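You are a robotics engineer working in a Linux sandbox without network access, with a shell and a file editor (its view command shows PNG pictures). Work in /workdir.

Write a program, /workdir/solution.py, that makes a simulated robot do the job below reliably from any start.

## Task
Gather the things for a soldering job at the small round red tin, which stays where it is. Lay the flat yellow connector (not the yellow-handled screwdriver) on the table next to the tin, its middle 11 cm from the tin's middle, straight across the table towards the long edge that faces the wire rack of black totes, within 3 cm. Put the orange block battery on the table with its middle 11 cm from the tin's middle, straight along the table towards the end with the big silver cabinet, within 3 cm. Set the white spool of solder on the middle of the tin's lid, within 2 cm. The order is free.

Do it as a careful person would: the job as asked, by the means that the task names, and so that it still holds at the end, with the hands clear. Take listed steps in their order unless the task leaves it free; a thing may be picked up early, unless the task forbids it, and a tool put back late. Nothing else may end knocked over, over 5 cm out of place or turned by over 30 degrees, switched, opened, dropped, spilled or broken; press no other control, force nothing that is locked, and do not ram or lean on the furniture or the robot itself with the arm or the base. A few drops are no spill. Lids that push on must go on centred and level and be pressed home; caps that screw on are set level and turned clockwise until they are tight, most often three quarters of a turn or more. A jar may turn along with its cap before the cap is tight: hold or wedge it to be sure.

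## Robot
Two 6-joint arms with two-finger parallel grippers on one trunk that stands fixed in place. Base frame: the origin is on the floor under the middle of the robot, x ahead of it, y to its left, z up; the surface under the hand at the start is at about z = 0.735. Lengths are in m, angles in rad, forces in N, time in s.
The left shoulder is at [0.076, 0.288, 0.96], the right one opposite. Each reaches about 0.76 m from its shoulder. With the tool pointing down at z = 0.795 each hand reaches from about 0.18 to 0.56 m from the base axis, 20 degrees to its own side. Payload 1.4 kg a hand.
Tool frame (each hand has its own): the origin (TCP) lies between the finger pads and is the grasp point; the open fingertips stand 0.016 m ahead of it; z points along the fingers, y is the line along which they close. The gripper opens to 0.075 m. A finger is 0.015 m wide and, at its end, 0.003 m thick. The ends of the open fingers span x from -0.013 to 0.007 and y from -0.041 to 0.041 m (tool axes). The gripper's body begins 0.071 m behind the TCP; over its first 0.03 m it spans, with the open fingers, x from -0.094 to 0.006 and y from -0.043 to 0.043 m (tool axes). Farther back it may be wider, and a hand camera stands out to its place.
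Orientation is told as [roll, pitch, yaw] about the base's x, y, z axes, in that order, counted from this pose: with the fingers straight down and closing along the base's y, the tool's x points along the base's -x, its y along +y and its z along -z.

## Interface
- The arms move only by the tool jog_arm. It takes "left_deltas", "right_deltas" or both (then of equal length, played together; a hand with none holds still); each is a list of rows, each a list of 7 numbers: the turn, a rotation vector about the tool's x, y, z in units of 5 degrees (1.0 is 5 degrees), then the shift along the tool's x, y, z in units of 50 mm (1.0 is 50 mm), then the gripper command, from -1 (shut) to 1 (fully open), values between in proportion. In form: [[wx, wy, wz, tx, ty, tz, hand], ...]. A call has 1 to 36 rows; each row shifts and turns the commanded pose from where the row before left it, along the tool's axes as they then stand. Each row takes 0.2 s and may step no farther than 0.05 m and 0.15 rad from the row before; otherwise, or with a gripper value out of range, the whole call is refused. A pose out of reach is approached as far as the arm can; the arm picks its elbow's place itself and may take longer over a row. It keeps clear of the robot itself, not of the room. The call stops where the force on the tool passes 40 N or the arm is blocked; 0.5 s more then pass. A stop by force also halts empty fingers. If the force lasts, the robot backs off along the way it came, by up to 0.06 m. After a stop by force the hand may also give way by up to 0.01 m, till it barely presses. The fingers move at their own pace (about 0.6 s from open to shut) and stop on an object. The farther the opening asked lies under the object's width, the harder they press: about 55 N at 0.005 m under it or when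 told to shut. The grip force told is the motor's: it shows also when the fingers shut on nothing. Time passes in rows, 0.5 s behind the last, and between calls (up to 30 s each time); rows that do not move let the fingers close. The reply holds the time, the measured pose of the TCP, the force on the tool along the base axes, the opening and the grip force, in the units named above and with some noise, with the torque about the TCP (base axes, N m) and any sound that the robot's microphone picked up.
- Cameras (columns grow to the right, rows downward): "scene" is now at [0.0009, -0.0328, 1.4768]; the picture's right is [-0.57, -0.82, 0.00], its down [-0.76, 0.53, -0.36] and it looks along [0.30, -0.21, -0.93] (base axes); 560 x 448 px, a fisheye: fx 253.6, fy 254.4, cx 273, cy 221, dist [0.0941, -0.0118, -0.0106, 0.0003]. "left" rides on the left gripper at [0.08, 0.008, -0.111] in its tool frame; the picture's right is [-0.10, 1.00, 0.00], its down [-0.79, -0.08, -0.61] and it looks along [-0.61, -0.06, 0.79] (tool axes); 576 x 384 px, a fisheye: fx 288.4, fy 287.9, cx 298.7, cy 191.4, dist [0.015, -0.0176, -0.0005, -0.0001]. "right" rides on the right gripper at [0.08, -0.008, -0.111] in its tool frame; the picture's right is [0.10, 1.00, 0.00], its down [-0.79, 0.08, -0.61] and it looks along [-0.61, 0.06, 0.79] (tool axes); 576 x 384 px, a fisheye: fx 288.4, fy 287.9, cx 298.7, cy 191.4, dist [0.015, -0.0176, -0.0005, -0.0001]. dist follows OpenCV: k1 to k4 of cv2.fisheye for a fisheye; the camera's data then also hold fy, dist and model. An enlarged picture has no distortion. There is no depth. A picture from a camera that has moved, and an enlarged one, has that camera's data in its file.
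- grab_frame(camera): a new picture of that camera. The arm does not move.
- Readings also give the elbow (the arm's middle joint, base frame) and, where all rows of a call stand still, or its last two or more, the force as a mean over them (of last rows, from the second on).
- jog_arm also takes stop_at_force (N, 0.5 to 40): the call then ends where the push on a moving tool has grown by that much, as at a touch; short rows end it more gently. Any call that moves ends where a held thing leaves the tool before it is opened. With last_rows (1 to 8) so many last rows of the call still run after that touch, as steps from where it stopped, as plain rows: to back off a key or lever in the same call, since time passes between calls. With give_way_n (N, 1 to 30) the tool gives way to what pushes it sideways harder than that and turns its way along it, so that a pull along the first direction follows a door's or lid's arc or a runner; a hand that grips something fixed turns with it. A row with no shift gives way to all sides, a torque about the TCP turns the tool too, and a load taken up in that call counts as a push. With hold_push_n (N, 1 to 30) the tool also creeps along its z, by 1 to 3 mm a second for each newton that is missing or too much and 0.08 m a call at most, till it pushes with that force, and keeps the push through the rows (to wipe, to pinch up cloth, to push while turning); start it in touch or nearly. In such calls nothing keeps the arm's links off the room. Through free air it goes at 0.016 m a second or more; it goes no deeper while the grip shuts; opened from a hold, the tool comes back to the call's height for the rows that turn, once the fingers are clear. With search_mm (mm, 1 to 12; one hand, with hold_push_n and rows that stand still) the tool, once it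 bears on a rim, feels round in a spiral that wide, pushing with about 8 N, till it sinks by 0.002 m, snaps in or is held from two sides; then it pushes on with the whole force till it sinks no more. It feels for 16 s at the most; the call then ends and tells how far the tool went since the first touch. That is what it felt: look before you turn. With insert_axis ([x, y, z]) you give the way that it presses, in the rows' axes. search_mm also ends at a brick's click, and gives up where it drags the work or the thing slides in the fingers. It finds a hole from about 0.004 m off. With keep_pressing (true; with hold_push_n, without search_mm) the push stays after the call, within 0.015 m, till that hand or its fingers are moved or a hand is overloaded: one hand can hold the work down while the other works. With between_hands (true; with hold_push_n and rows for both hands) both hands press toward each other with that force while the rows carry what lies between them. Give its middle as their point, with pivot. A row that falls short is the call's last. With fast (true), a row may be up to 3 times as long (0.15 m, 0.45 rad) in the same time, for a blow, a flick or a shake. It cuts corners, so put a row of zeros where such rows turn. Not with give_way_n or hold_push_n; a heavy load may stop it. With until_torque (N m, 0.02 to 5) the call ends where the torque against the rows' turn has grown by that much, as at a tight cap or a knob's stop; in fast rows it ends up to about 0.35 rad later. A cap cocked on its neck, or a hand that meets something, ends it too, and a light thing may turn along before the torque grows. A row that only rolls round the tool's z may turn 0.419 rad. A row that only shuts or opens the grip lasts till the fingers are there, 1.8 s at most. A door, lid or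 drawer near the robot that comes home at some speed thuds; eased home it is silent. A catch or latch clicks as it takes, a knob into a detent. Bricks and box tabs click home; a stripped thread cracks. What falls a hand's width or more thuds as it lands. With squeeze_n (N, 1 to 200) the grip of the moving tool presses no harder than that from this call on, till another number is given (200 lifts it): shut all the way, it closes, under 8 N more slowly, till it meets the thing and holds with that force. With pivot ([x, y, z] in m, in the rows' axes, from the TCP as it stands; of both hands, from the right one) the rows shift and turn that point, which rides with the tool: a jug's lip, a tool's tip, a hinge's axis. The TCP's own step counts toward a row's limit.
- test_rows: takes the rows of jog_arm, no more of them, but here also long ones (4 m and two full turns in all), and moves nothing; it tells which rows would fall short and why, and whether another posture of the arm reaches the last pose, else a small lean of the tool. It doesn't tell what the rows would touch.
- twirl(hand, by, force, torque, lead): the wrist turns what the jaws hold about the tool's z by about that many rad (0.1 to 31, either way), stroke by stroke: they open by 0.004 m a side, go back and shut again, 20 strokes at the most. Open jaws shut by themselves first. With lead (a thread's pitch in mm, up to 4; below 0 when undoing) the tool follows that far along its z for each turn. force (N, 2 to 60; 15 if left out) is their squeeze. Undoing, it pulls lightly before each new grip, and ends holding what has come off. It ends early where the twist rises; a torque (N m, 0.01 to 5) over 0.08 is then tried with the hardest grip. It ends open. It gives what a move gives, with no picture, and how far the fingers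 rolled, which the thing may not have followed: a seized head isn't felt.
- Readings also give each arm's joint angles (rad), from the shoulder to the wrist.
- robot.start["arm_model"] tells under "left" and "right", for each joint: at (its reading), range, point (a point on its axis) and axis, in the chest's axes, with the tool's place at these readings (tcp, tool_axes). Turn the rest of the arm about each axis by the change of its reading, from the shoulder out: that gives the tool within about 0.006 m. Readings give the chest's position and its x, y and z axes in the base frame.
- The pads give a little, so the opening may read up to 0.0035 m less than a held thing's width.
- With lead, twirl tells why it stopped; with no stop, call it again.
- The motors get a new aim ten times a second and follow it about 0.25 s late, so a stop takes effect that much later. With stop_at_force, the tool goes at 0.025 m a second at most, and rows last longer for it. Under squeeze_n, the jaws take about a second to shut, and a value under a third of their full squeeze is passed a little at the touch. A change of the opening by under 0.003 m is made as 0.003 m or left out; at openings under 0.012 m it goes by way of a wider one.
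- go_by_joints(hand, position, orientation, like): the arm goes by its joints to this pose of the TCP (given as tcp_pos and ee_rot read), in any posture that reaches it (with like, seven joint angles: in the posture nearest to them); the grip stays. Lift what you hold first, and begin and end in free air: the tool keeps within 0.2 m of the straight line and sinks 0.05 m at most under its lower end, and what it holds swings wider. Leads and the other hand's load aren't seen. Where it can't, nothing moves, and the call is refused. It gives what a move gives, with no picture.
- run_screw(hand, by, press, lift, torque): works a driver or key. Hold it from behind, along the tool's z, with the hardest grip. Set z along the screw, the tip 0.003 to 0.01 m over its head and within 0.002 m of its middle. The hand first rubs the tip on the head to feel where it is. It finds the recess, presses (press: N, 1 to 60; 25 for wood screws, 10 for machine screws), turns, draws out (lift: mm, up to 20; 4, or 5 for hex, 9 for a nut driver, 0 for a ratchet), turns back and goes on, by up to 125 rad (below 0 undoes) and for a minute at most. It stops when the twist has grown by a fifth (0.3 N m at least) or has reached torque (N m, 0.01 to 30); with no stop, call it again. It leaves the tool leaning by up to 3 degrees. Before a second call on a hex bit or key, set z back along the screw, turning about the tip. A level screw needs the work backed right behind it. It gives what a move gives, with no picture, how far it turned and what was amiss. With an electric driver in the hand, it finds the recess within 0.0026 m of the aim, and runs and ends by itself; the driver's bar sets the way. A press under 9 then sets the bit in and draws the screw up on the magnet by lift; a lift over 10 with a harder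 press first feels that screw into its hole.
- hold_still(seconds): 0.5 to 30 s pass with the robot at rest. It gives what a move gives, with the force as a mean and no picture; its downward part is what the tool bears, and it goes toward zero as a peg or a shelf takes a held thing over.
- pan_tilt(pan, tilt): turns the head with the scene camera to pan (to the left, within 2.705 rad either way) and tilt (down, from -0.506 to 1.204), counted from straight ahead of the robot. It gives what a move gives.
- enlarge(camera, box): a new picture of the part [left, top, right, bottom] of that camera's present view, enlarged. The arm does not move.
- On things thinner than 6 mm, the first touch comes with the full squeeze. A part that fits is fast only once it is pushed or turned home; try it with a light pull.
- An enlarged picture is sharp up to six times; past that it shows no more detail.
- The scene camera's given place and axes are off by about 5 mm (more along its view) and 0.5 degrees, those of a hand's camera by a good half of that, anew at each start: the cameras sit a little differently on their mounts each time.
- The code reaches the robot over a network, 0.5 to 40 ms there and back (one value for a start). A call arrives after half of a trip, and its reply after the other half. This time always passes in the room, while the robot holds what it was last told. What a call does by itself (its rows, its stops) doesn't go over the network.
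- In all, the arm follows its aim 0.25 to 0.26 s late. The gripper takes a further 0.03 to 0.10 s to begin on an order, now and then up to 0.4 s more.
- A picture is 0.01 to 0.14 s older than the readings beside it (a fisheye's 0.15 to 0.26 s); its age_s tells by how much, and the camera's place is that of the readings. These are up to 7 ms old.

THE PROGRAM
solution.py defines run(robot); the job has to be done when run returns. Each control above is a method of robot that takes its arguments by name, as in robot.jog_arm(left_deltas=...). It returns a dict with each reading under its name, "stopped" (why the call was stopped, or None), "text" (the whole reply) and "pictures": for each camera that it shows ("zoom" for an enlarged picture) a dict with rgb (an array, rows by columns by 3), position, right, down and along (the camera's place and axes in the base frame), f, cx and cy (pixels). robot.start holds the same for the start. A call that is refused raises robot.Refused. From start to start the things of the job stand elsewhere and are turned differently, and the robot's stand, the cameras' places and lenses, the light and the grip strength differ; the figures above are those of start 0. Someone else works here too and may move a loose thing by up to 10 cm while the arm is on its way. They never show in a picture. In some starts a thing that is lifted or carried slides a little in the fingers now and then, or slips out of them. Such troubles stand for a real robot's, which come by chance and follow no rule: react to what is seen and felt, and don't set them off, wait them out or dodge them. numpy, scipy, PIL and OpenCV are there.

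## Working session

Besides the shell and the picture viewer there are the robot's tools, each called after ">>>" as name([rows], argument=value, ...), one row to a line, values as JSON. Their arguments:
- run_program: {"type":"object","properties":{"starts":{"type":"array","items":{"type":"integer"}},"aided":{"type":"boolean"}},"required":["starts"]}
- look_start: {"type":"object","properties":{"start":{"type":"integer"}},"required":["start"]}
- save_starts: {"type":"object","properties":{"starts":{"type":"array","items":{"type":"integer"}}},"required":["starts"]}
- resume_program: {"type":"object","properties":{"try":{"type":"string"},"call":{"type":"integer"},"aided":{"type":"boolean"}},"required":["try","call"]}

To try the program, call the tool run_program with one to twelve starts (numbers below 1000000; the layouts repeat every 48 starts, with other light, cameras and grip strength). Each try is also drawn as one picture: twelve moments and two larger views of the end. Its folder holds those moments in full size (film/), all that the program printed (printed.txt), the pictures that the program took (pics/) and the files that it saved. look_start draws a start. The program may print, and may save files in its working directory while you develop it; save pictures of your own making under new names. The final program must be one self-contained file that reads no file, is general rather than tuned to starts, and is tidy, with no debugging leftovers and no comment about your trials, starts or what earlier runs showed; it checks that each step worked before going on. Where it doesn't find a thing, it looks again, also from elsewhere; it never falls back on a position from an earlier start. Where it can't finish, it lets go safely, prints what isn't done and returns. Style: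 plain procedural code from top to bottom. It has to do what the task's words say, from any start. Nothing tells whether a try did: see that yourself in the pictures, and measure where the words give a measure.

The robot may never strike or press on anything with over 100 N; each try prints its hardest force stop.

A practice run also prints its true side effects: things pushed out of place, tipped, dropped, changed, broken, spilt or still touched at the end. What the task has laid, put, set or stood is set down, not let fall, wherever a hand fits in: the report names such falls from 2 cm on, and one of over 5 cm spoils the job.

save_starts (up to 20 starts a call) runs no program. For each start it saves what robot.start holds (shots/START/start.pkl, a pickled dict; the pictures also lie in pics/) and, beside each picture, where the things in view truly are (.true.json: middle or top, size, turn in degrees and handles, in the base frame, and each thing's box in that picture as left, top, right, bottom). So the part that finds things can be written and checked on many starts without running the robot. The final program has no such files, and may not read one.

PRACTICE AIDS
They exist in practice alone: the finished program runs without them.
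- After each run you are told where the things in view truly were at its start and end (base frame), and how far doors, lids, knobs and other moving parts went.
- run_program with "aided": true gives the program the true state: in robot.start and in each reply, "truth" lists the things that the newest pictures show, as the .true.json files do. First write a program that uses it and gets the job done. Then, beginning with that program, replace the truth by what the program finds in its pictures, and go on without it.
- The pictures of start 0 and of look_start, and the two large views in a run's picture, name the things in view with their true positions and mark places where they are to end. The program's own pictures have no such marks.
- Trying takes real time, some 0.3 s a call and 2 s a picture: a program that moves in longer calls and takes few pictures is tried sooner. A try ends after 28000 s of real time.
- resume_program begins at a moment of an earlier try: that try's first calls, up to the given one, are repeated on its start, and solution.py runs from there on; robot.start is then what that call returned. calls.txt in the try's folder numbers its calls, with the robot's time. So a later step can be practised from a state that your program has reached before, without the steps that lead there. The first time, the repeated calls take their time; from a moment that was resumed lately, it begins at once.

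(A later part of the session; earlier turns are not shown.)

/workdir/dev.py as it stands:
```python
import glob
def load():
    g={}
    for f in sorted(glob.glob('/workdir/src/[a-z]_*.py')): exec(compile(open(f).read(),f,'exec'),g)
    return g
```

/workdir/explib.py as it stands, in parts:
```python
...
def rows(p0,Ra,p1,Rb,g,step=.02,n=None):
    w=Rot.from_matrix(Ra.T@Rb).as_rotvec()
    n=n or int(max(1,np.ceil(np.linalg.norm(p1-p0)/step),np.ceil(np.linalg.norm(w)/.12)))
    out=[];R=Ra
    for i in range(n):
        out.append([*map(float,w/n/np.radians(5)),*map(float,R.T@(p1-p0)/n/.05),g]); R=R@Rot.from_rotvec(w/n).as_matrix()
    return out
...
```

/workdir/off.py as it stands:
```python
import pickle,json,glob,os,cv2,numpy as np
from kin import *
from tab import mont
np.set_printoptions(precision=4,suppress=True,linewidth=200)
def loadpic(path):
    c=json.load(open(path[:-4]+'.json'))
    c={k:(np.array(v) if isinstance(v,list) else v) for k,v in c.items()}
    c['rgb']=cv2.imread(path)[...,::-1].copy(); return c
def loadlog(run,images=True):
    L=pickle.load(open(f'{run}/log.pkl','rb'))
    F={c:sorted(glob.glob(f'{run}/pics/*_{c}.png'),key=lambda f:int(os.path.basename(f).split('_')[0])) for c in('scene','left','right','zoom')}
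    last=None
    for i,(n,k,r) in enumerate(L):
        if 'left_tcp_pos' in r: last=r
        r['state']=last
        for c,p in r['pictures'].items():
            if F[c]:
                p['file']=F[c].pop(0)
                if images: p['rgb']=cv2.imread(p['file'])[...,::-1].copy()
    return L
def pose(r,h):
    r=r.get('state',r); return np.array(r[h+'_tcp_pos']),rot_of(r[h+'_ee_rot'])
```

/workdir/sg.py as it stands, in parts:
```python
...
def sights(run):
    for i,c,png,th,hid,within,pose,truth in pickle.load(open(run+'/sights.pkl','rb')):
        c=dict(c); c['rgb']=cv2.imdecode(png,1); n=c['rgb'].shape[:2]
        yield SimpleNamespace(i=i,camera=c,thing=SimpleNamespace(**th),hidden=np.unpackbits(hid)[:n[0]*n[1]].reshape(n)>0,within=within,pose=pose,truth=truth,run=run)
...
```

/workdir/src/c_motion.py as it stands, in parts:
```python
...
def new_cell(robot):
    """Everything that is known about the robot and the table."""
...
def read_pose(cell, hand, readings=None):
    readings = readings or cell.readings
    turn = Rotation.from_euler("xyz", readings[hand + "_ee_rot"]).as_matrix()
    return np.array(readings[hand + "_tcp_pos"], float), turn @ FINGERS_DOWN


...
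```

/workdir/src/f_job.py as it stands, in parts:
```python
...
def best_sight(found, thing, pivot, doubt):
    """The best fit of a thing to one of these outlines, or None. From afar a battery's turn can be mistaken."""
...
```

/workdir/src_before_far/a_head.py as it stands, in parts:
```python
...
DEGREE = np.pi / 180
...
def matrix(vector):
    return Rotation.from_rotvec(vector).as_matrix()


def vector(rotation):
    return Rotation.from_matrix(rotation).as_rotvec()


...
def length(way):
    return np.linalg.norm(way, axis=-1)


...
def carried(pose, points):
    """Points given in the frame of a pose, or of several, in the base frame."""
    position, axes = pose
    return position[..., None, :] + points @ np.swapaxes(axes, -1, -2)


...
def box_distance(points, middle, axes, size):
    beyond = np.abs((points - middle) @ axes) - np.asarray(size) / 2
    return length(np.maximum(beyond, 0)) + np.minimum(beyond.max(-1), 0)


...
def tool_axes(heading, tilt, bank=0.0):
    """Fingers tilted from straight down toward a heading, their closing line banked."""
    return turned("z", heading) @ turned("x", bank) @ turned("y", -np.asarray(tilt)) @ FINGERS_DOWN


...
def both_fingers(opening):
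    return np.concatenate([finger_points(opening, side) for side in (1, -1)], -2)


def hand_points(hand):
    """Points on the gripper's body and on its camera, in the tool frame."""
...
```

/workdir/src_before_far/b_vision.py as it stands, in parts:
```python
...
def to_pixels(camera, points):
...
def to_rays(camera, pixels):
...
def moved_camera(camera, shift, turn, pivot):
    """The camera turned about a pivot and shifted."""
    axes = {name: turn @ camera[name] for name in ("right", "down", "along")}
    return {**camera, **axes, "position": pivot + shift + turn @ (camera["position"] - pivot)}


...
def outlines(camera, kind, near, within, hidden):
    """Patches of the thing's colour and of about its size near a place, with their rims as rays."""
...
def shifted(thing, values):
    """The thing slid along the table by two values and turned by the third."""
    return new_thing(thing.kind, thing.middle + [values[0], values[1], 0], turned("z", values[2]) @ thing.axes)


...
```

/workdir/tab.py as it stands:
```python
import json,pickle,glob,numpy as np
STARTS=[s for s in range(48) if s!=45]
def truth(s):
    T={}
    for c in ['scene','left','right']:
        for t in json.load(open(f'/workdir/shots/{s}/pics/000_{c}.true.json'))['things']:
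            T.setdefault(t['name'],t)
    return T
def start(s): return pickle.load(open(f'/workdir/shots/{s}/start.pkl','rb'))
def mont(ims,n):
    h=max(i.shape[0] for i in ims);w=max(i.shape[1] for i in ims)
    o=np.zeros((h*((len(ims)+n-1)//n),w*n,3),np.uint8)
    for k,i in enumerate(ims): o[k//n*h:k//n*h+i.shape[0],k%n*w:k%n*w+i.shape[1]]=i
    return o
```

View /workdir/runs/049_start198/film.png

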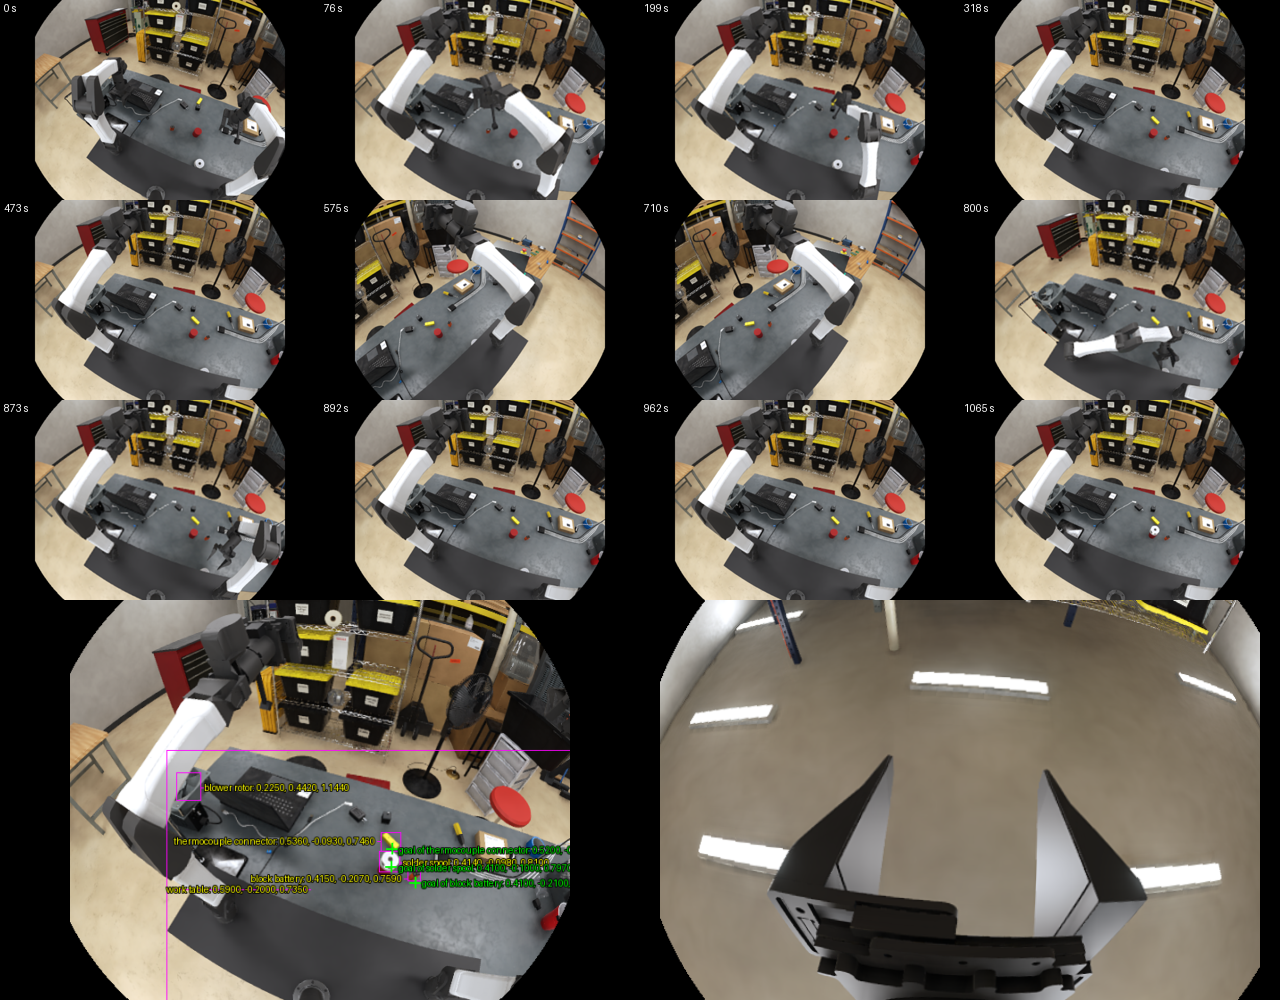

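```bash
cd /workdir; grep -v "   ease\|warp\|  off \|  hold \|   down\|saw tin\|both\|find scene.* \(1.0\|0.9[0-9]*\)$" runs/049_start198/notes.txt | cut -c1-200 | tail -n +151; grep "find scene spool" runs/049_start198/notes.txt | head -4; python - <<'E'
import cv2
im=cv2.imread('runs/049_start198/fits.jpg'); print(im.shape); cv2.imwrite('pics/a.jpg',im[960:960+320*4])
E
```

```text
[508] plan spool right cost 11.3 (place 0.7) [ 184.6 -224.   766.3] head -30 tilt -45 bank 0 pad [0. 0. 8.] open 75 gaps [27.5 51.9 15. ] spare 214 -> [419.3 -93.1 825.3] head -69 tilt -45 bank 0
[511]   saw spool (0.7, 'colour', array([-2.1,  2.4, -4.9,  0.2, -0.1, -0.1,  0.7, -0.4,  0.1]))
[511]   saw spool (0.7, 'colour', array([-2.1,  2.4, -4.9,  0.2, -0.1, -0.1,  0.7, -0.4,  0.1]))
[512]   error [  3.1   9.2 -17.8] [-1.3 -7.6 -1.4]
[515]   saw spool (0.78, 'colour', array([-5.9,  0.8, -4.7, -0. ,  0.2, -0.1,  1.4, -0.1,  0.8]))
[515]   saw spool (0.78, 'colour', array([-5.9,  0.8, -4.7, -0. ,  0.2, -0.1,  1.4, -0.1,  0.8]))
[516]   error [ -4.4   9.9 -22.5] [-1.3 -7.5 -1. ]
[523] STOP right None [ 1.1 -0.8  2.3] [-36.7   0.6  -8.4]
[524] SETBACK the right hand did not follow
[546] plan spool left cost 11.9 (place 1.1) [ 183.  -222.   756.4] head 40 tilt -42 bank 0 pad [ 0.  0. -2.] open 75 gaps [14.1 49.8 11.2] spare 59 -> [419.3 -89.7 815.4] head 62 tilt -42 bank 0
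[550]   saw spool (0.48, 'colour', array([  7.6,  18. , -15.2,   4.1,  -2.2,  -1. ,  -1.5,  -3.6,   1.2]))
[550]   saw spool (0.48, 'colour', array([  7.6,  18. , -15.2,   4.1,  -2.2,  -1. ,  -1.5,  -3.6,   1.2]))
[551]   error [ 10.8  18.8 -14.9] [ 4.1 -2.5 -1.7]
[551] plan spool left cost 15.7 (place 1.2) [ 185.  -224.1  756.3] head 30 tilt -45 bank 0 pad [ 0.  0. -2.] open 75 gaps [25.6 60.2  5. ] spare 23 -> [419.5 -89.3 815.3] head 61 tilt -45 bank 0
[554]   saw spool (0.69, 'colour', array([ 0.1, -0.8, -1.5,  0. ,  0.3,  0.1,  0. ,  0.4,  0.2]))
[554]   saw spool (0.69, 'colour', array([ 0.1, -0.8, -1.5,  0. ,  0.3,  0.1,  0. ,  0.4,  0.2]))
[555]   error [ 10.8  17.9 -16.4] [ 4.1 -2.2 -1.6]
[558]   saw spool (0.77, 'colour', array([-0.9, -0.5, -1.9, -0.1, -0.1, -0. ,  0.2, -0.3, -0.4]))
[558]   saw spool (0.77, 'colour', array([-0.9, -0.5, -1.9, -0.1, -0.1, -0. ,  0.2, -0.3, -0.4]))
[558]   error [  9.9  17.4 -18.4] [ 4.  -2.4 -1.7]
[562] STOP left None [ 4.  -4.   0.1] [-31.7 -12.1 -24. ]
[563] SETBACK the left hand did not follow
[586] plan spool right cost 12.2 (place 0.7) [ 182.9 -224.4  759.4] head -40 tilt -42 bank 0 pad [0. 0. 1.] open 75 gaps [14.7 47.  14.2] spare 255 -> [419.4 -92.7 818.4] head -59 tilt -42 bank 0
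[589]   saw spool (0.48, 'colour', array([ 10.4,   5.5, -15.8,  -1. ,  -3.5,  -1. ,  -2. ,  -1.2,  -0.2]))
[589]   saw spool (0.48, 'colour', array([ 10.4,   5.5, -15.8,  -1. ,  -3.5,  -1. ,  -2. ,  -1.2,  -0.2]))
[590]   error [ 10.4   5.5 -15.8] [-1.  -3.5 -1. ]
[590] plan spool right cost 13.4 (place 1.3) [ 180.9 -224.7  756.5] head -10 tilt -39 bank 0 pad [ 0.  0. -2.] open 75 gaps [15.4 68.6 17.5] spare 227 -> [419.  -92.4 815.5] head -69 tilt -39 bank 0
[593]   saw spool (0.61, 'colour', array([-0.9,  6.9, -2.4,  1.1, -0.1, -0.4,  0.3, -1.4, -0.5]))
[593]   saw spool (0.61, 'colour', array([-0.9,  6.9, -2.4,  1.1, -0.1, -0.4,  0.3, -1.4, -0.5]))
[594]   error [  9.5  12.4 -18.2] [ 0.1 -3.6 -1.5]
[597]   saw spool (0.69, 'colour', array([-8.1, -0.8, -4.9, -0.3, -0.1,  0. ,  1.9,  0.4,  0.6]))
[597]   saw spool (0.69, 'colour', array([-8.1, -0.8, -4.9, -0.3, -0.1,  0. ,  1.9,  0.4,  0.6]))
[597]   error [  1.4  11.6 -23.1] [-0.2 -3.7 -1.4]
[601]   saw spool (0.51, 'colour', array([-1.1, -0.3,  2.5, -0. , -0.1, -0.1,  0.3,  0.1,  0.4]))
[601]   saw spool (0.51, 'colour', array([-1.1, -0.3,  2.5, -0. , -0.1, -0.1,  0.3,  0.1,  0.4]))
[601]   error [  0.3  11.3 -20.6] [-0.2 -3.8 -1.5]
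[603]   lowered [-2.2  0.1  1.8] height 5.876365955837404 spare 214.57424031709178 [-1.4 -0.8  1.5]
[604]   grip 0.056 55.8
[607]   held at [ 200.7 -226.5  780. ] yaw -1   0.89
[607]   placing 1.26 [419.8 -88.  817.9] head -68 tilt -38 bank 0
[611]   unseen tin hidden
[613]   held at [418.6 -96.8 868.3] yaw -60   0.88
[613]   placing 0.86 [419.1 -87.2 817. ] head -68 tilt -36 bank 1
[640]   touch [  2.2   1.7 -16.5]
[24] find scene spool [ 220.8 -168.5  750.5] yaw 4  1.0
[99] find scene spool [ 220.9 -168.3  750.5] yaw 0  1.0
[164] find scene spool [ 220.9 -168.3  750.5] yaw 2  1.0
[196] find scene spool [ 181.5 -223.1  750.5] yaw 2  1.0
(5120, 1920, 3)
```

View /workdir/pics/a.jpg

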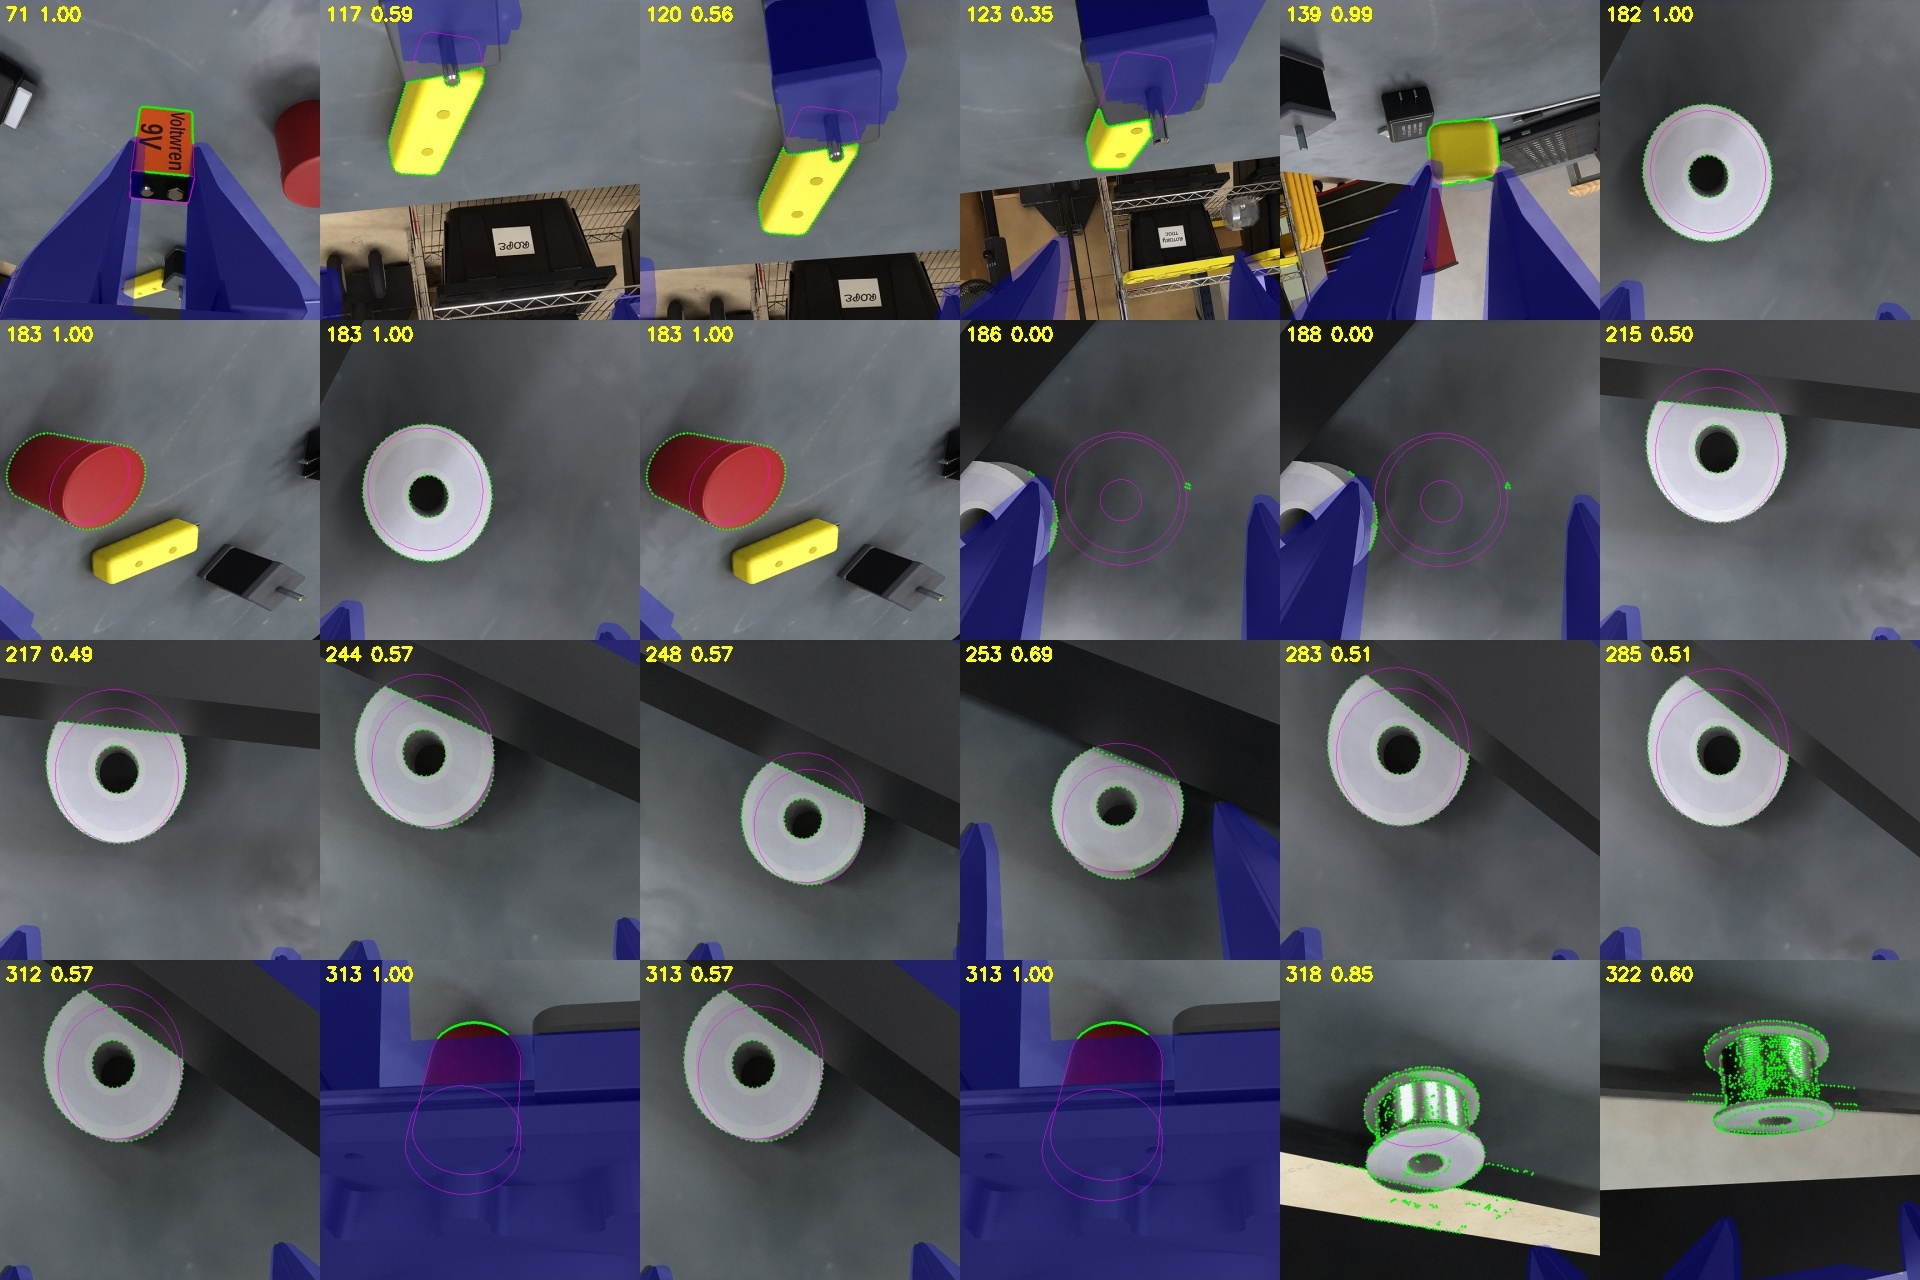

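```bash
cd /workdir; cat > t53.py <<'E'
import dev,glob,pickle,sys
from off import loadlog
G=dev.load(); globals().update({k:v for k,v in G.items() if k!='__builtins__'})
S=pickle.load(open('runs/049_start198/sights.pkl','rb'))
out=[]
for n,c,png,th,hid,within,pose,truth in S:
    if th['kind']=='spool' and n in(182,215,244,248,253,283,355,359,363,589,597,601):
        if out and out[-1][0]==n: continue
        cam=dict(c,rgb=cv2.imdecode(png,1))
        print(n,cam['position']*1000,'spool',th['middle']*1000,'tcp',pose[0]*1000)
        im=cam['rgb'].copy()
        for z,col in((0.893,(255,0,0)),(0.863,(0,255,0))):
            pts=np.array([[0.15,y,z] for y in np.linspace(-.4,0,200)])
            pts=pts[(pts-cam['position'])@cam['along']>0.02]
            cv2.polylines(im,[to_pixels(cam,pts).round().astype(np.int32)],False,col,2)
        im=cv2.resize(im,(400,400)); cv2.putText(im,str(n),(5,20),0,.6,(255,255,0),2); out.append((n,im))
ims=[i for _,i in out]; ims+=[ims[0]*0]*(-len(ims)%4)
cv2.imwrite('pics/a.jpg',np.vstack([np.hstack(ims[i:i+4]) for i in range(0,len(ims),4)])[...,::-1])
L=loadlog('049_start198')
for i in (254,326,371,410,478,522,561,602):
    n,k,r=L[i]; print(i,n,r['text'][:400].replace('\n',' | ') if i in (254,371) else '')
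E
python t53.py
```

```text
182 [ 212.4 -170.6 1010.9] spool [ 220.9 -168.3  750.5] tcp [ 241.6 -204.   880.7]
215 [ 206.8 -232.4 1009.8] spool [ 181.5 -223.1  750.5] tcp [ 237.5 -223.8  875.7]
244 [ 199.9 -193.3 1010.9] spool [ 181.7 -223.1  750.5] tcp [ 227.2 -188.1  876. ]
248 [ 205.2 -186.7 1007.3] spool [ 180.4 -226.9  750.5] tcp [ 227.3 -182.   871.6]
253 [ 227.6 -193.5  966.5] spool [ 180.7 -226.6  750.5] tcp [ 213.6 -211.8  830.9]
283 [ 207.5 -219.  1010.3] spool [ 181.6 -223.1  750.5] tcp [ 230.7 -196.1  876.2]
355 [ 205.5 -246.9 1008. ] spool [ 181.7 -223.2  750.5] tcp [ 232.1 -252.2  873. ]
359 [ 207.6 -243.6 1009.2] spool [ 179.7 -224.8  750.5] tcp [ 233.3 -243.6  873.7]
363 [ 236.6 -237.5  958.5] spool [ 183.4 -224.2  750.5] tcp [ 225.4 -226.4  821.5]
589 [ 202.5 -250.7 1011.5] spool [ 181.6 -223.3  750.5] tcp [ 228.2 -260.4  876.4]
597 [ 226.6 -236.   961.5] spool [ 180.  -225.8  750.5] tcp [ 219.5 -227.8  824. ]
601 [ 196.  -235.6  922.3] spool [ 181.9 -225.4  750.5] tcp [ 190.1 -225.3  785.3]Traceback (most recent call last):
  File "/workdir/t53.py", line 19, in <module>
    L=loadlog('049_start198')
  File "/workdir/off.py", line 10, in loadlog
    L=pickle.load(open(f'{run}/log.pkl','rb'))
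                  ~~~~^^^^^^^^^^^^^^^^^^^^^^^
FileNotFoundError: [Errno 2] No such file or directory: '049_start198/log.pkl'
```

View /workdir/pics/a.jpg

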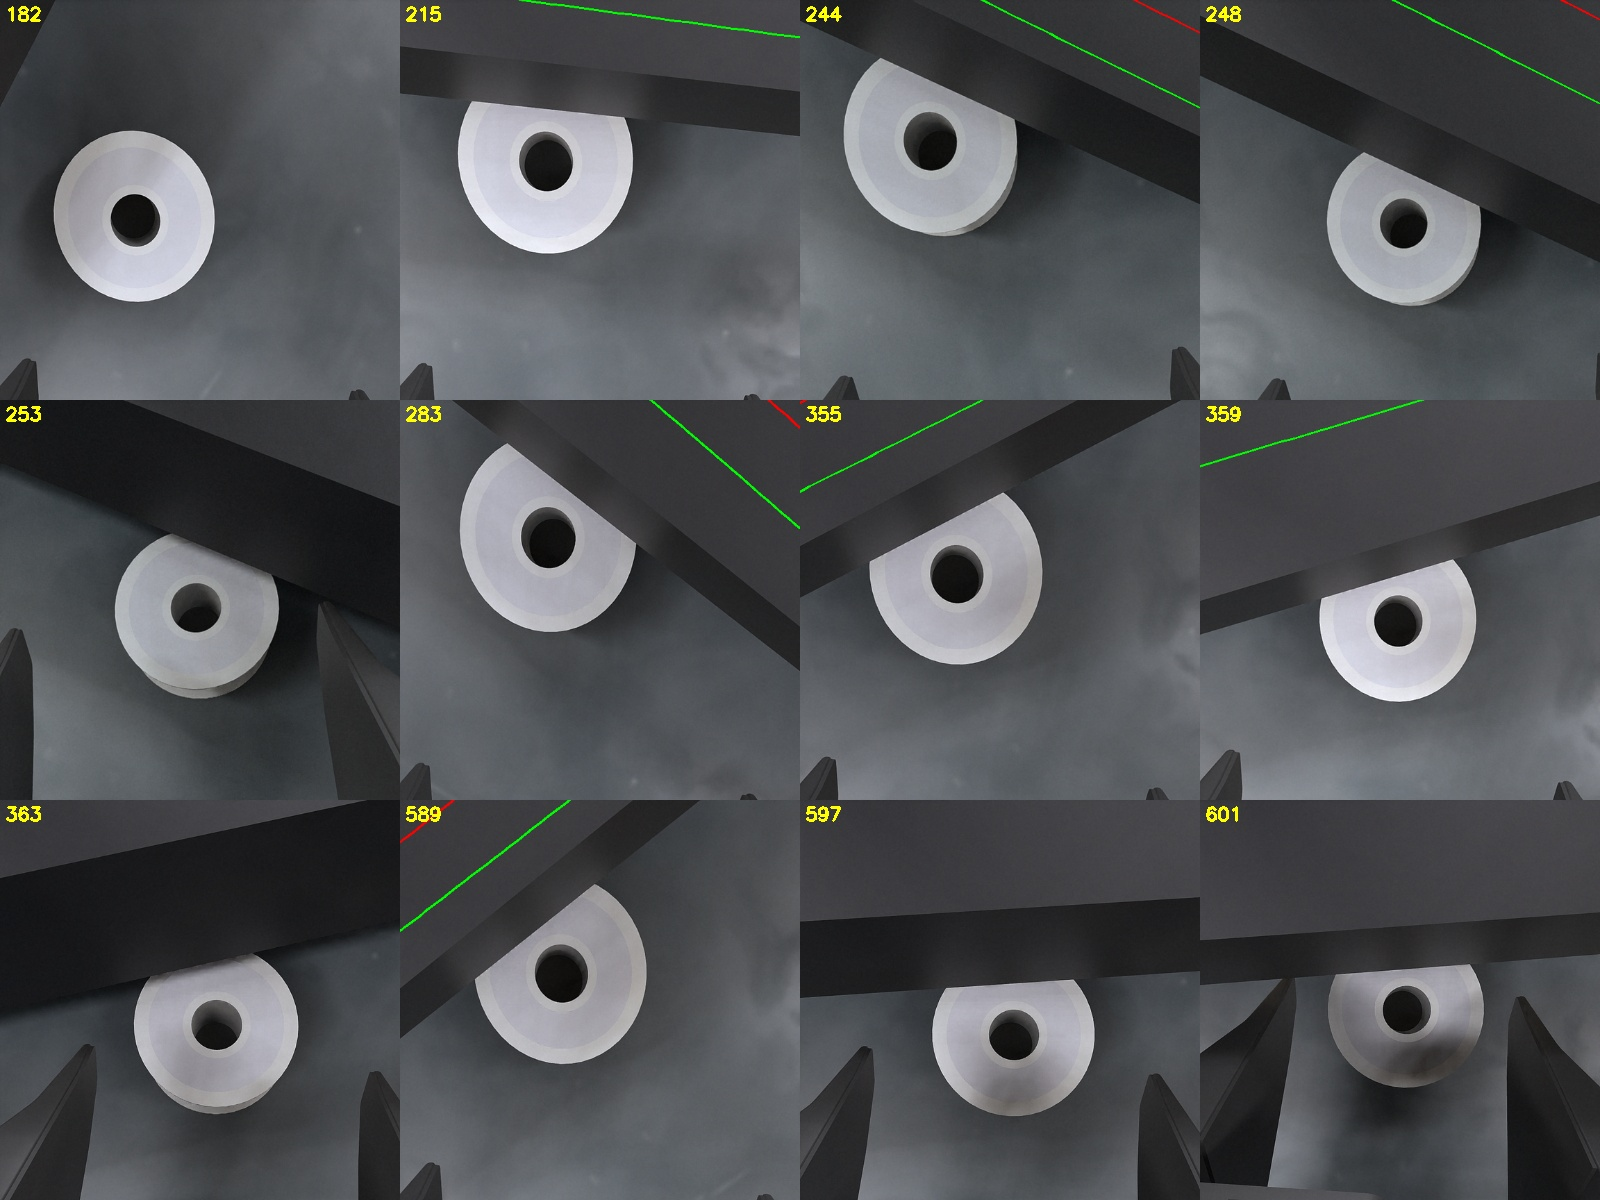

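```bash
cd /workdir; cat > t54.py <<'E'
import dev,glob,pickle,sys
from off import loadlog
G=dev.load(); globals().update({k:v for k,v in G.items() if k!='__builtins__'})
S=pickle.load(open('runs/049_start198/sights.pkl','rb'))
# (top edge, bottom edge) pixels in the 400 px tiles
E={215:([(0,47),(400,92)],[(0,94),(400,135)]),244:([(115,0),(400,136)],[(0,21),(400,203)]),248:([(0,20),(400,205)],[(0,76),(400,262)]),
253:([(128,0),(400,106)],[(0,64),(400,228)]),359:([(0,201),(400,82)],[(0,234),(400,119)]),363:([(0,78),(372,0)],[(0,221),(400,134)]),
597:([(0,121),(400,98)],[(0,197),(400,171)]),601:([(0,139),(400,112)],[(0,182),(400,154)])}
done=set(); rows={0:[],1:[]}
for n,c,png,th,hid,within,pose,truth in S:
    if th['kind']=='spool' and n in E and n not in done:
        done.add(n); cam=dict(c,rgb=cv2.imdecode(png,1)); th=SimpleNamespace(**th)
        hidden=np.unpackbits(hid)[:cam['rgb'][...,0].size].reshape(cam['rgb'].shape[:2])>0
        f=best_sight(outlines(cam,'spool',th.middle,0.045,hidden),th,pose[0],0.7); v=f.values
        cam=moved_camera(cam,v[:3],matrix(v[3:6]),pose[0]); th=shifted(th,v[6:])
        cam['position']=cam['position']+np.array([0.1747,-0.2327,0.7505])-th.middle
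        for k in (0,1):
            r=to_rays(cam,np.array(E[n][k])*cam['rgb'].shape[0]/400); nrm=np.cross(*r); nrm/=length(nrm)
            rows[k].append((nrm[0],nrm[2],nrm@cam['position']-nrm[1]*-0.23))
        print(n,cam['position']*1000,round(f.score,2))
for k in rows:
    A=np.array(rows[k]); s=np.linalg.lstsq(A[:,:2],A[:,2],rcond=None)[0]; print(k,s*1000,(A[:,:2]@s-A[:,2])*1000)
L=loadlog('runs/049_start198')
for i in (254,326,371,410,478,522,561,602):
    n,k,r=L[i]; print(i,n,r['text'][:700].replace('\n',' | ') if i in (254,371) else '')
E
python t54.py; grep -n "PLATE\|BODY" src/*.py | cut -c1-150
```

```text
215 [ 202.4 -230.3  989.6] 0.33
244 [ 196.9 -188.9  994.4] 0.29
248 [ 199.4 -193.4 1005.3] 0.69
253 [ 220.1 -200.7  964.5] 0.75
359 [ 201.5 -249.2 1006.9] 0.63
363 [ 220.6 -246.1  951.8] 0.76
597 [ 211.2 -243.4  956.6] 0.69
601 [ 186.3 -243.   925. ] 0.39
0 [168.9 866.7] [-2.6  4.4  3.6  1.4 -1.9  0.5 -3.6 -1.8]
1 [162.5 786.9] [-0.8  1.3  1.2  1.8 -1.3 -1.7 -0.  -0.4]
254 jog_arm t: 404.4 | left_tcp_pos: [0.2013, -0.2327, 0.8393] | left_ee_rot: [-0.073, 0.852, 0.476] | left_force: [0.6, 0.6, 0.5] | left_ft_torque: [0.01, -0.06, -0.02] | left_grip_width: 0.075 | left_grasp_force: 0.0 | left_joint angles: [1.028, 1.312, 0.0, 0.648, 1.147, 0.717, 1.553] | left_elbow: [0.2019, 0.064, 1.0271] | left hand out of reach, approached as far as the arm can: row 4 (row 4: the arm would meet the robot's body; short by 0.005 m and 0.0 rad) | right_tcp_pos: [0.5249, -0.2998, 1.3893] | right_ee_rot: [-3.131, -1.258, 3.13] | right_force: [1.9, 0.4, 0.0] | right_ft_torque: [-0.02, 0.05, -0.03] | right_grip_width: 0.075 | right_grasp_force: 0.1 | right_joint angles: [0.002, -0.044, 0.0, 1.295, 0.005, 1.574, -0.005] | r
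326 jog_arm 
371 jog_arm t: 619.8 | left_tcp_pos: [0.522, 0.3002, 1.3914] | left_ee_rot: [-3.14, -1.251, 3.136] | left_force: [0.4, 0.6, 1.4] | left_mean force: [0.31, -0.03, 0.97] | left_ft_torque: [-0.02, 0.05, 0.0] | left_grip_width: 0.075 | left_grasp_force: 0.1 | left_joint angles: [-0.003, -0.051, 0.0, 1.302, 0.0, 1.564, 0.003] | left_elbow: [0.0671, 0.3001, 1.2241] | right_tcp_pos: [0.1937, -0.2348, 0.8088] | right_ee_rot: [-0.043, 0.871, -0.363] | right_force: [-1.0, 0.9, 1.6] | right_mean force: [-0.96, 0.34, 1.8] | right_ft_torque: [-0.03, -0.01, 0.02] | right_grip_width: 0.075 | right_grasp_force: 0.0 | right_joint angles: [0.061, 0.782, 0.0, 2.054, 1.143, 1.293, 0.279] | right_elbow: [0.2662, -0.288, 1.147] | right joints allow a turn about 
410 jog_arm 
478 jog_arm 
522 jog_arm 
561 jog_arm 
602 jog_arm 
src/a_head.py:157:PLATE = (np.array([0.04, 0.0, 0.878]), np.array([0.22, 0.82, 0.03]))
src/a_head.py:158:BODY = [PLATE] + [(place - 0.01 * UP, np.array([0.1, 0.1, 0.11])) for place in SHOULDER.values()]
src/a_head.py:159:CLEAR_OF_PLATE = 0.23
src/a_head.py:223:    ahead = np.minimum(CLEAR_OF_PLATE - position[..., :1], rise - 0.025).clip(0)
src/d_survey.py:37:    middle, size = PLATE
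src/d_survey.py:42:    parts = [corners(size) + middle for middle, size in BODY[1:]]
src/e_plan.py:59:    found += [box_distance(points, middle, np.eye(3), size) - 0.008 for middle, size in BODY if body]
```

```bash
cd /workdir; cat build.py; cat > x_plate.py <<'E'
def run(robot):
    cell = new_cell(robot); out = []
    hand = 'right'
    p0, R0 = read_pose(cell, hand)
    def row(a, b):
        return np.r_[vector(a[1].T @ b[1]) / (5 * DEGREE), (b[0] - a[0]) @ a[1] / 0.05, 1].tolist()
    for y, heading, tilt, z in product((-0.2,), (0, -35, 35, -75), (-45, -30, -10, 20), (0.756, 0.78, 0.81, 0.84, 0.87)):
        R = tool_axes(heading * DEGREE, tilt * DEGREE)
        a, b = (np.array([0.34, y, z]), R), (np.array([0.10, y, z]), R)
        try:
            text = robot.test_rows(right_deltas=[row((p0, R0), a), row(a, b)])['text']
        except robot.Refused as e:
            text = 'refused ' + str(e)
        out.append((y, heading, tilt, z, text))
    pickle.dump(out, open('plate.pkl', 'wb'))
    print(out[0]); print(out[7])
E
python build.py dev x_plate.py
```

```text
import glob,sys,re
mode=sys.argv[1] if len(sys.argv)>1 else 'dev'
src=''.join(open(f).read() for f in sorted(glob.glob('/workdir/src/[a-y]_*.py')))
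if mode=='final':
    src=''.join(l for l in src.splitlines(True) if not l.rstrip().endswith('#dev'))
else:
    for f in sys.argv[2:]: src+='\n\n'+open(f).read()
    src+=open('/workdir/src/z_dev.py').read()
compile(src,'solution.py','exec')
open('/workdir/solution.py','w').write(src); print(len(src.splitlines()),'lines')
1785 lines
```

>>> run_program(starts=[198])

```text
start 198: the program ran to its end; ended at 1 s after 80 calls; force stops 0; side effects: none; picture: runs/050_start198/film.png
truly, at the start (base frame, m): thermocouple connector middle [0.713, -0.055, 0.746], turned -104.0 degrees; work table top [0.59, -0.2, 0.735], turned -90.0 degrees; block battery middle [0.372, 0.074, 0.759], turned 117.0 degrees; solder spool middle [0.214, -0.178, 0.75], turned 102.0 degrees; flux tin lid middle [0.41, -0.1, 0.788], turned -90.0 degrees; laptop lid middle [0.408, 0.467, 0.871], turned to 107.0 degrees (shut 0.0, open 135.0); blower rotor middle [0.225, 0.442, 1.144], turned to 0.0 degrees (shut 0.0, open 360.0); blower stand middle [0.187, 0.489, 0.948], turned -90.0 degrees; flux tin middle [0.41, -0.1, 0.763], turned -90.0 degrees; splice connector middle [0.325, 0.32, 0.74], turned -70.0 degrees; blower lead middle [0.097, 0.567, 1.007]; motor connector middle [0.525, -0.314, 0.745], turned -90.0 degrees; inline regulator middle [0.097, 0.567, 0.863], turned -90.0 degrees; rubber grommet middle [0.379, 0.275, 0.738], turned -90.0 degrees; usb cable middle [0.461, 0.325, 0.737]; usb plug middle [0.416, 0.594, 0.738], turned 80.0 degrees
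truly, at the end (base frame, m): thermocouple connector middle [0.713, -0.055, 0.746], turned -104.0 degrees; work table top [0.59, -0.2, 0.735], turned -90.0 degrees; block battery middle [0.372, 0.074, 0.759], turned 117.0 degrees; solder spool middle [0.214, -0.178, 0.75], turned 102.0 degrees; flux tin lid middle [0.41, -0.1, 0.788], turned -90.0 degrees; laptop lid middle [0.408, 0.467, 0.871], turned to 107.0 degrees (shut 0.0, open 135.0); blower rotor middle [0.225, 0.442, 1.144], turned to 0.0 degrees (shut 0.0, open 360.0); blower stand middle [0.187, 0.489, 0.948], turned -90.0 degrees; flux tin middle [0.41, -0.1, 0.763], turned -90.0 degrees; splice connector middle [0.325, 0.32, 0.74], turned -70.0 degrees; blower lead middle [0.097, 0.567, 1.007]; motor connector middle [0.525, -0.314, 0.745], turned -90.0 degrees; inline regulator middle [0.097, 0.567, 0.863], turned -90.0 degrees; rubber grommet middle [0.379, 0.275, 0.738], turned -90.0 degrees; usb cable middle [0.461, 0.325, 0.737]; usb plug middle [0.416, 0.594, 0.738], turned 80.0 degrees
truly, parts that move: laptop lid turns from 0 (shut) to 135 (open) degrees: 107 at the start, 107 to 107 on the way, 107 at the end; blower rotor turns from 0 (shut) to 360 (open) degrees: 0 at the start, 0 to 0 on the way, 0 at the end
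(-0.2, 0, -45, 0.756, 'right hand would fall short: row 1, 2 (row 1: joint 4 at its end (1 is at the shoulder); short by 0.004 m and 0.017 rad; no clear posture reaches the last pose from here; it does with the tool turned by [0.0, 0.524, 0.0] rad about the base axes)')
(-0.2, 0, -30, 0.81, "right hand would fall short: row 2 (row 2: the arm would meet the robot's body; short by 0.079 m and 0.0 rad; no clear posture reaches the last pose from here)")
```

```bash
cd /workdir; python build.py dev; cat > t55.py <<'E'
import dev,glob,pickle,sys,re
G=dev.load(); globals().update({k:v for k,v in G.items() if k!='__builtins__'})
D=[]
for y,h,t,z,text in pickle.load(open('runs/050_start198/plate.pkl','rb')):
    m=re.search(r"\(row (\d): (.*?); short by ([\d.]+) m",text)
    if m and m.group(1)=='2' and 'body' in m.group(2):
        D.append((np.array([0.1+float(m.group(3)),y,z]),tool_axes(h*DEGREE,t*DEGREE),h,t))
    else: print(h,t,z,m.groups() if m else text[:60])
pts=np.r_[hand_points('right'),both_fingers(0.075)]
for p,R,h,t in D:
    P=carried((p,R),pts); d=box_distance(P,np.array([0.044,0,0.8135]),np.eye(3),[0.24,0.9,0.053]); i=d.argmin()
    print(h,t,p*1000,'gap %.0f'%(d[i]*1000),pts[i]*1000,P[i]*1000)
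pickle.dump(D,open('plate_pts.pkl','wb'))
E
python t55.py
```

```text
1767 lines
0 -45 0.756 ('1', 'joint 4 at its end (1 is at the shoulder)', '0.004')
0 -45 0.78 ('1', 'joint 4 at its end (1 is at the shoulder)', '0.016')
0 -45 0.81 ('1', 'joint 4 at its end (1 is at the shoulder)', '0.033')
0 -45 0.84 ('1', 'joint 4 at its end (1 is at the shoulder)', '0.046')
0 -45 0.87 ('1', 'joint 4 at its end (1 is at the shoulder)', '0.048')
35 -45 0.756 ('1', 'joint 4 at its end (1 is at the shoulder)', '0.009')
35 -45 0.78 ('1', 'joint 4 at its end (1 is at the shoulder)', '0.024')
35 -45 0.81 ('1', 'joint 4 at its end (1 is at the shoulder)', '0.041')
35 -45 0.84 ('1', 'joint 4 at its end (1 is at the shoulder)', '0.051')
35 -45 0.87 ('1', 'joint 4 at its end (1 is at the shoulder)', '0.05')
0 -30 [ 151. -200.  756.] gap 0 [  5.   37.5 -32.5] [ 162.9 -162.5  786.6]
0 -30 [ 163. -200.  780.] gap -0 [  5.   37.5 -10. ] [ 163.7 -162.5  791.2]
0 -30 [ 179. -200.  810.] gap 3 [ 5.  37.5 16. ] [ 166.7 -162.5  798.6]
0 -30 [ 179. -200.  840.] gap 3 [ 5.  37.5 16. ] [ 166.7 -162.5  828.6]
0 -30 [ 179. -200.  870.] gap 17 [-2.5 37.5 16. ] [ 173.2 -162.5  854.9]
0 -10 [ 165. -200.  756.] gap 2 [  5.   37.5 -32.5] [ 165.7 -162.5  788.9]
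0 -10 [ 170. -200.  780.] gap 3 [  5.   37.5 -10. ] [ 166.8 -162.5  790.7]
0 -10 [ 173. -200.  810.] gap 1 [ 5.  37.5 16. ] [ 165.3 -162.5  795.1]
0 -10 [ 174. -200.  840.] gap 2 [ 5.  37.5 16. ] [ 166.3 -162.5  825.1]
0 -10 [ 175. -200.  870.] gap 15 [ 5.  37.5 16. ] [ 167.3 -162.5  855.1]
0 20 [ 304. -200.  756.] gap -2 [ 106.   -21.  -125.1] [ 161.6 -221.   837.3]
0 20 [ 301. -200.  780.] gap 17 [  91.3  -21.  -106. ] [ 178.9 -221.   848.4]
0 20 [ 219. -200.  810.] gap 36 [  7. -40. -58.] [ 192.6 -240.   862.1]
0 20 [ 178. -200.  840.] gap 8 [ 5.  37.5 -3. ] [ 172.3 -162.5  841.1]
0 20 [ 167. -200.  870.] gap 14 [ 5.  37.5 16. ] [ 167.8 -162.5  853.3]
-35 -45 [ 175. -200.  756.] gap -1 [  5.  -57.5 -40. ] [ 162.3 -261.3  787.8]
-35 -45 [ 187. -200.  780.] gap -1 [  5.  -47.5 -10. ] [ 162.7 -240.9  790.6]
-35 -45 [ 202. -200.  810.] gap 3 [  5.  -40.5  16. ] [ 166.6 -224.7  802.2]
-35 -45 [ 202. -200.  840.] gap 3 [  5.  -40.5  16. ] [ 166.6 -224.7  832.2]
-35 -45 [ 197. -200.  870.] gap 16 [ -5.  -40.5  16. ] [ 167.4 -228.7  855.2]
-35 -30 [ 186. -200.  756.] gap 0 [  5.  -55.  -32.5] [ 164.2 -251.9  786.6]
-35 -30 [ 191. -200.  780.] gap 0 [  5.  -47.5 -10. ] [ 164.3 -239.3  791.2]
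-35 -30 [ 200. -200.  810.] gap 3 [  5.  -40.5  16. ] [ 166.7 -226.1  798.6]
-35 -30 [ 200. -200.  840.] gap 3 [  5.  -40.5  16. ] [ 166.7 -226.1  828.6]
-35 -30 [ 198. -200.  870.] gap 16 [ -5.  -40.5  16. ] [ 171.8 -231.1  853.6]
-35 -10 [ 197. -200.  756.] gap -1 [  5.  -68.5 -66. ] [ 163.1 -259.9  821.9]
-35 -10 [ 197. -200.  780.] gap -0 [  5.  -64.5 -56. ] [ 163.9 -255.6  836. ]
-35 -10 [ 197. -200.  810.] gap 2 [  5.  -52.5 -25. ] [ 166.4 -242.7  835.5]
-35 -10 [ 196. -200.  840.] gap 2 [  5.  -43.5   4. ] [ 166.4 -232.4  836.9]
-35 -10 [ 196. -200.  870.] gap 15 [  5.  -40.5  16. ] [ 166.5 -228.8  855.1]
-35 20 [ 287. -200.  756.] gap -3 [ 106.   -21.  -125.1] [ 158.3 -135.5  837.3]
-35 20 [ 282. -200.  780.] gap 10 [  91.3  -21.  -106. ] [ 169.9 -147.2  848.4]
-35 20 [ 219. -200.  810.] gap 9 [  5.  -57.5 -40. ] [ 171.  -236.6  845.9]
-35 20 [ 204. -200.  840.] gap 9 [  5.  -45.5  -3. ] [ 173.2 -234.   841.1]
-35 20 [ 190. -200.  870.] gap 14 [  5.  -40.5  16. ] [ 167.4 -233.6  853.3]
35 -30 [ 186. -200.  756.] gap 0 [  5.   55.  -32.5] [ 164.2 -148.1  786.6]
35 -30 [ 191. -200.  780.] gap 0 [  5.   47.5 -10. ] [ 164.3 -160.7  791.2]
35 -30 [ 200. -200.  810.] gap 3 [ 5.  40.5 16. ] [ 166.7 -173.9  798.6]
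35 -30 [ 200. -200.  840.] gap 3 [ 5.  40.5 16. ] [ 166.7 -173.9  828.6]
35 -30 [ 198. -200.  870.] gap 16 [-5.  40.5 16. ] [ 171.8 -168.9  853.6]
35 -10 [ 199. -200.  756.] gap 1 [  5.   68.5 -66. ] [ 165.1 -140.1  821.9]
35 -10 [ 199. -200.  780.] gap 2 [  5.   64.5 -56. ] [ 165.9 -144.4  836. ]
35 -10 [ 197. -200.  810.] gap 2 [  5.   52.5 -25. ] [ 166.4 -157.3  835.5]
35 -10 [ 196. -200.  840.] gap 2 [ 5.  43.5  4. ] [ 166.4 -167.6  836.9]
35 -10 [ 196. -200.  870.] gap 15 [ 5.  40.5 16. ] [ 166.5 -171.2  855.1]
35 20 [ 277. -200.  756.] gap -3 [ 106.     5.  -125.1] [ 157.5 -277.6  837.3]
35 20 [ 276. -200.  780.] gap 12 [  91.3    5.  -106. ] [ 173.1 -265.9  848.4]
35 20 [ 221. -200.  810.] gap 11 [  5.   57.5 -40. ] [ 173.  -163.4  845.9]
35 20 [ 225. -200.  840.] gap 28 [  5.   50.  -17.5] [ 187.6 -165.2  854.7]
35 20 [ 238. -200.  870.] gap 52 [ 5. 42. 10.] [ 212.9 -166.3  858.9]
-75 -45 [ 217. -200.  756.] gap -2 [  5.  -68.5 -66. ] [ 162.  -259.4  806.2]
-75 -45 [ 217. -200.  780.] gap -2 [  5.  -68.5 -66. ] [ 162.  -259.4  830.2]
-75 -45 [ 216. -200.  810.] gap 3 [  5.  -57.5 -40. ] [ 166.9 -238.8  841.8]
-75 -45 [ 210. -200.  840.] gap 2 [  5.  -43.5   4. ] [ 166.3 -205.1  840.7]
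-75 -45 [ 207. -200.  870.] gap 14 [-90.  -68.5 -66. ] [ 169.4 -324.3  853. ]
-75 -30 [ 220. -200.  756.] gap -3 [  5.  -68.5 -66. ] [ 161.3 -245.4  815.7]
-75 -30 [ 220. -200.  780.] gap -0 [  5.  -68.5 -66. ] [ 161.3 -245.4  839.7]
-75 -30 [ 219. -200.  810.] gap 5 [  5.  -55.  -32.5] [ 169.  -225.7  840.6]
-75 -30 [ 210. -200.  840.] gap 2 [  5.  -43.5   4. ] [ 166.3 -205.1  839. ]
-75 -30 [ 207. -200.  870.] gap 14 [ -5.  -40.5  16. ] [ 166.9 -206.9  853.6]
-75 -10 [ 224. -200.  756.] gap -4 [  5.  -68.5 -66. ] [ 159.5 -224.   821.9]
-75 -10 [ 224. -200.  780.] gap -1 [  5.  -64.5 -56. ] [ 162.9 -221.3  836. ]
-75 -10 [ 221. -200.  810.] gap 5 [  5.  -55.  -32.5] [ 168.1 -214.9  842.9]
-75 -10 [ 211. -200.  840.] gap 4 [  5.  -43.5   4. ] [ 167.5 -205.8  836.9]
-75 -10 [ 206. -200.  870.] gap 14 [ -5.  -40.5  16. ] [ 167.4 -212.6  853.4]
-75 20 [ 233. -200.  756.] gap -4 [  5.  -68.5 -66. ] [ 159.8 -191.4  816.3]
-75 20 [ 233. -200.  780.] gap 0 [  5.  -68.5 -66. ] [ 159.8 -191.4  840.3]
-75 20 [ 230. -200.  810.] gap 8 [  5.  -57.5 -40. ] [ 169.7 -197.1  845.9]
-75 20 [ 215. -200.  840.] gap 6 [  5.  -45.5  -3. ] [ 169.6 -206.2  841.1]
-75 20 [ 205. -200.  870.] gap 13 [  5.  -40.5  16. ] [ 166.1 -211.2  853.3]
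```

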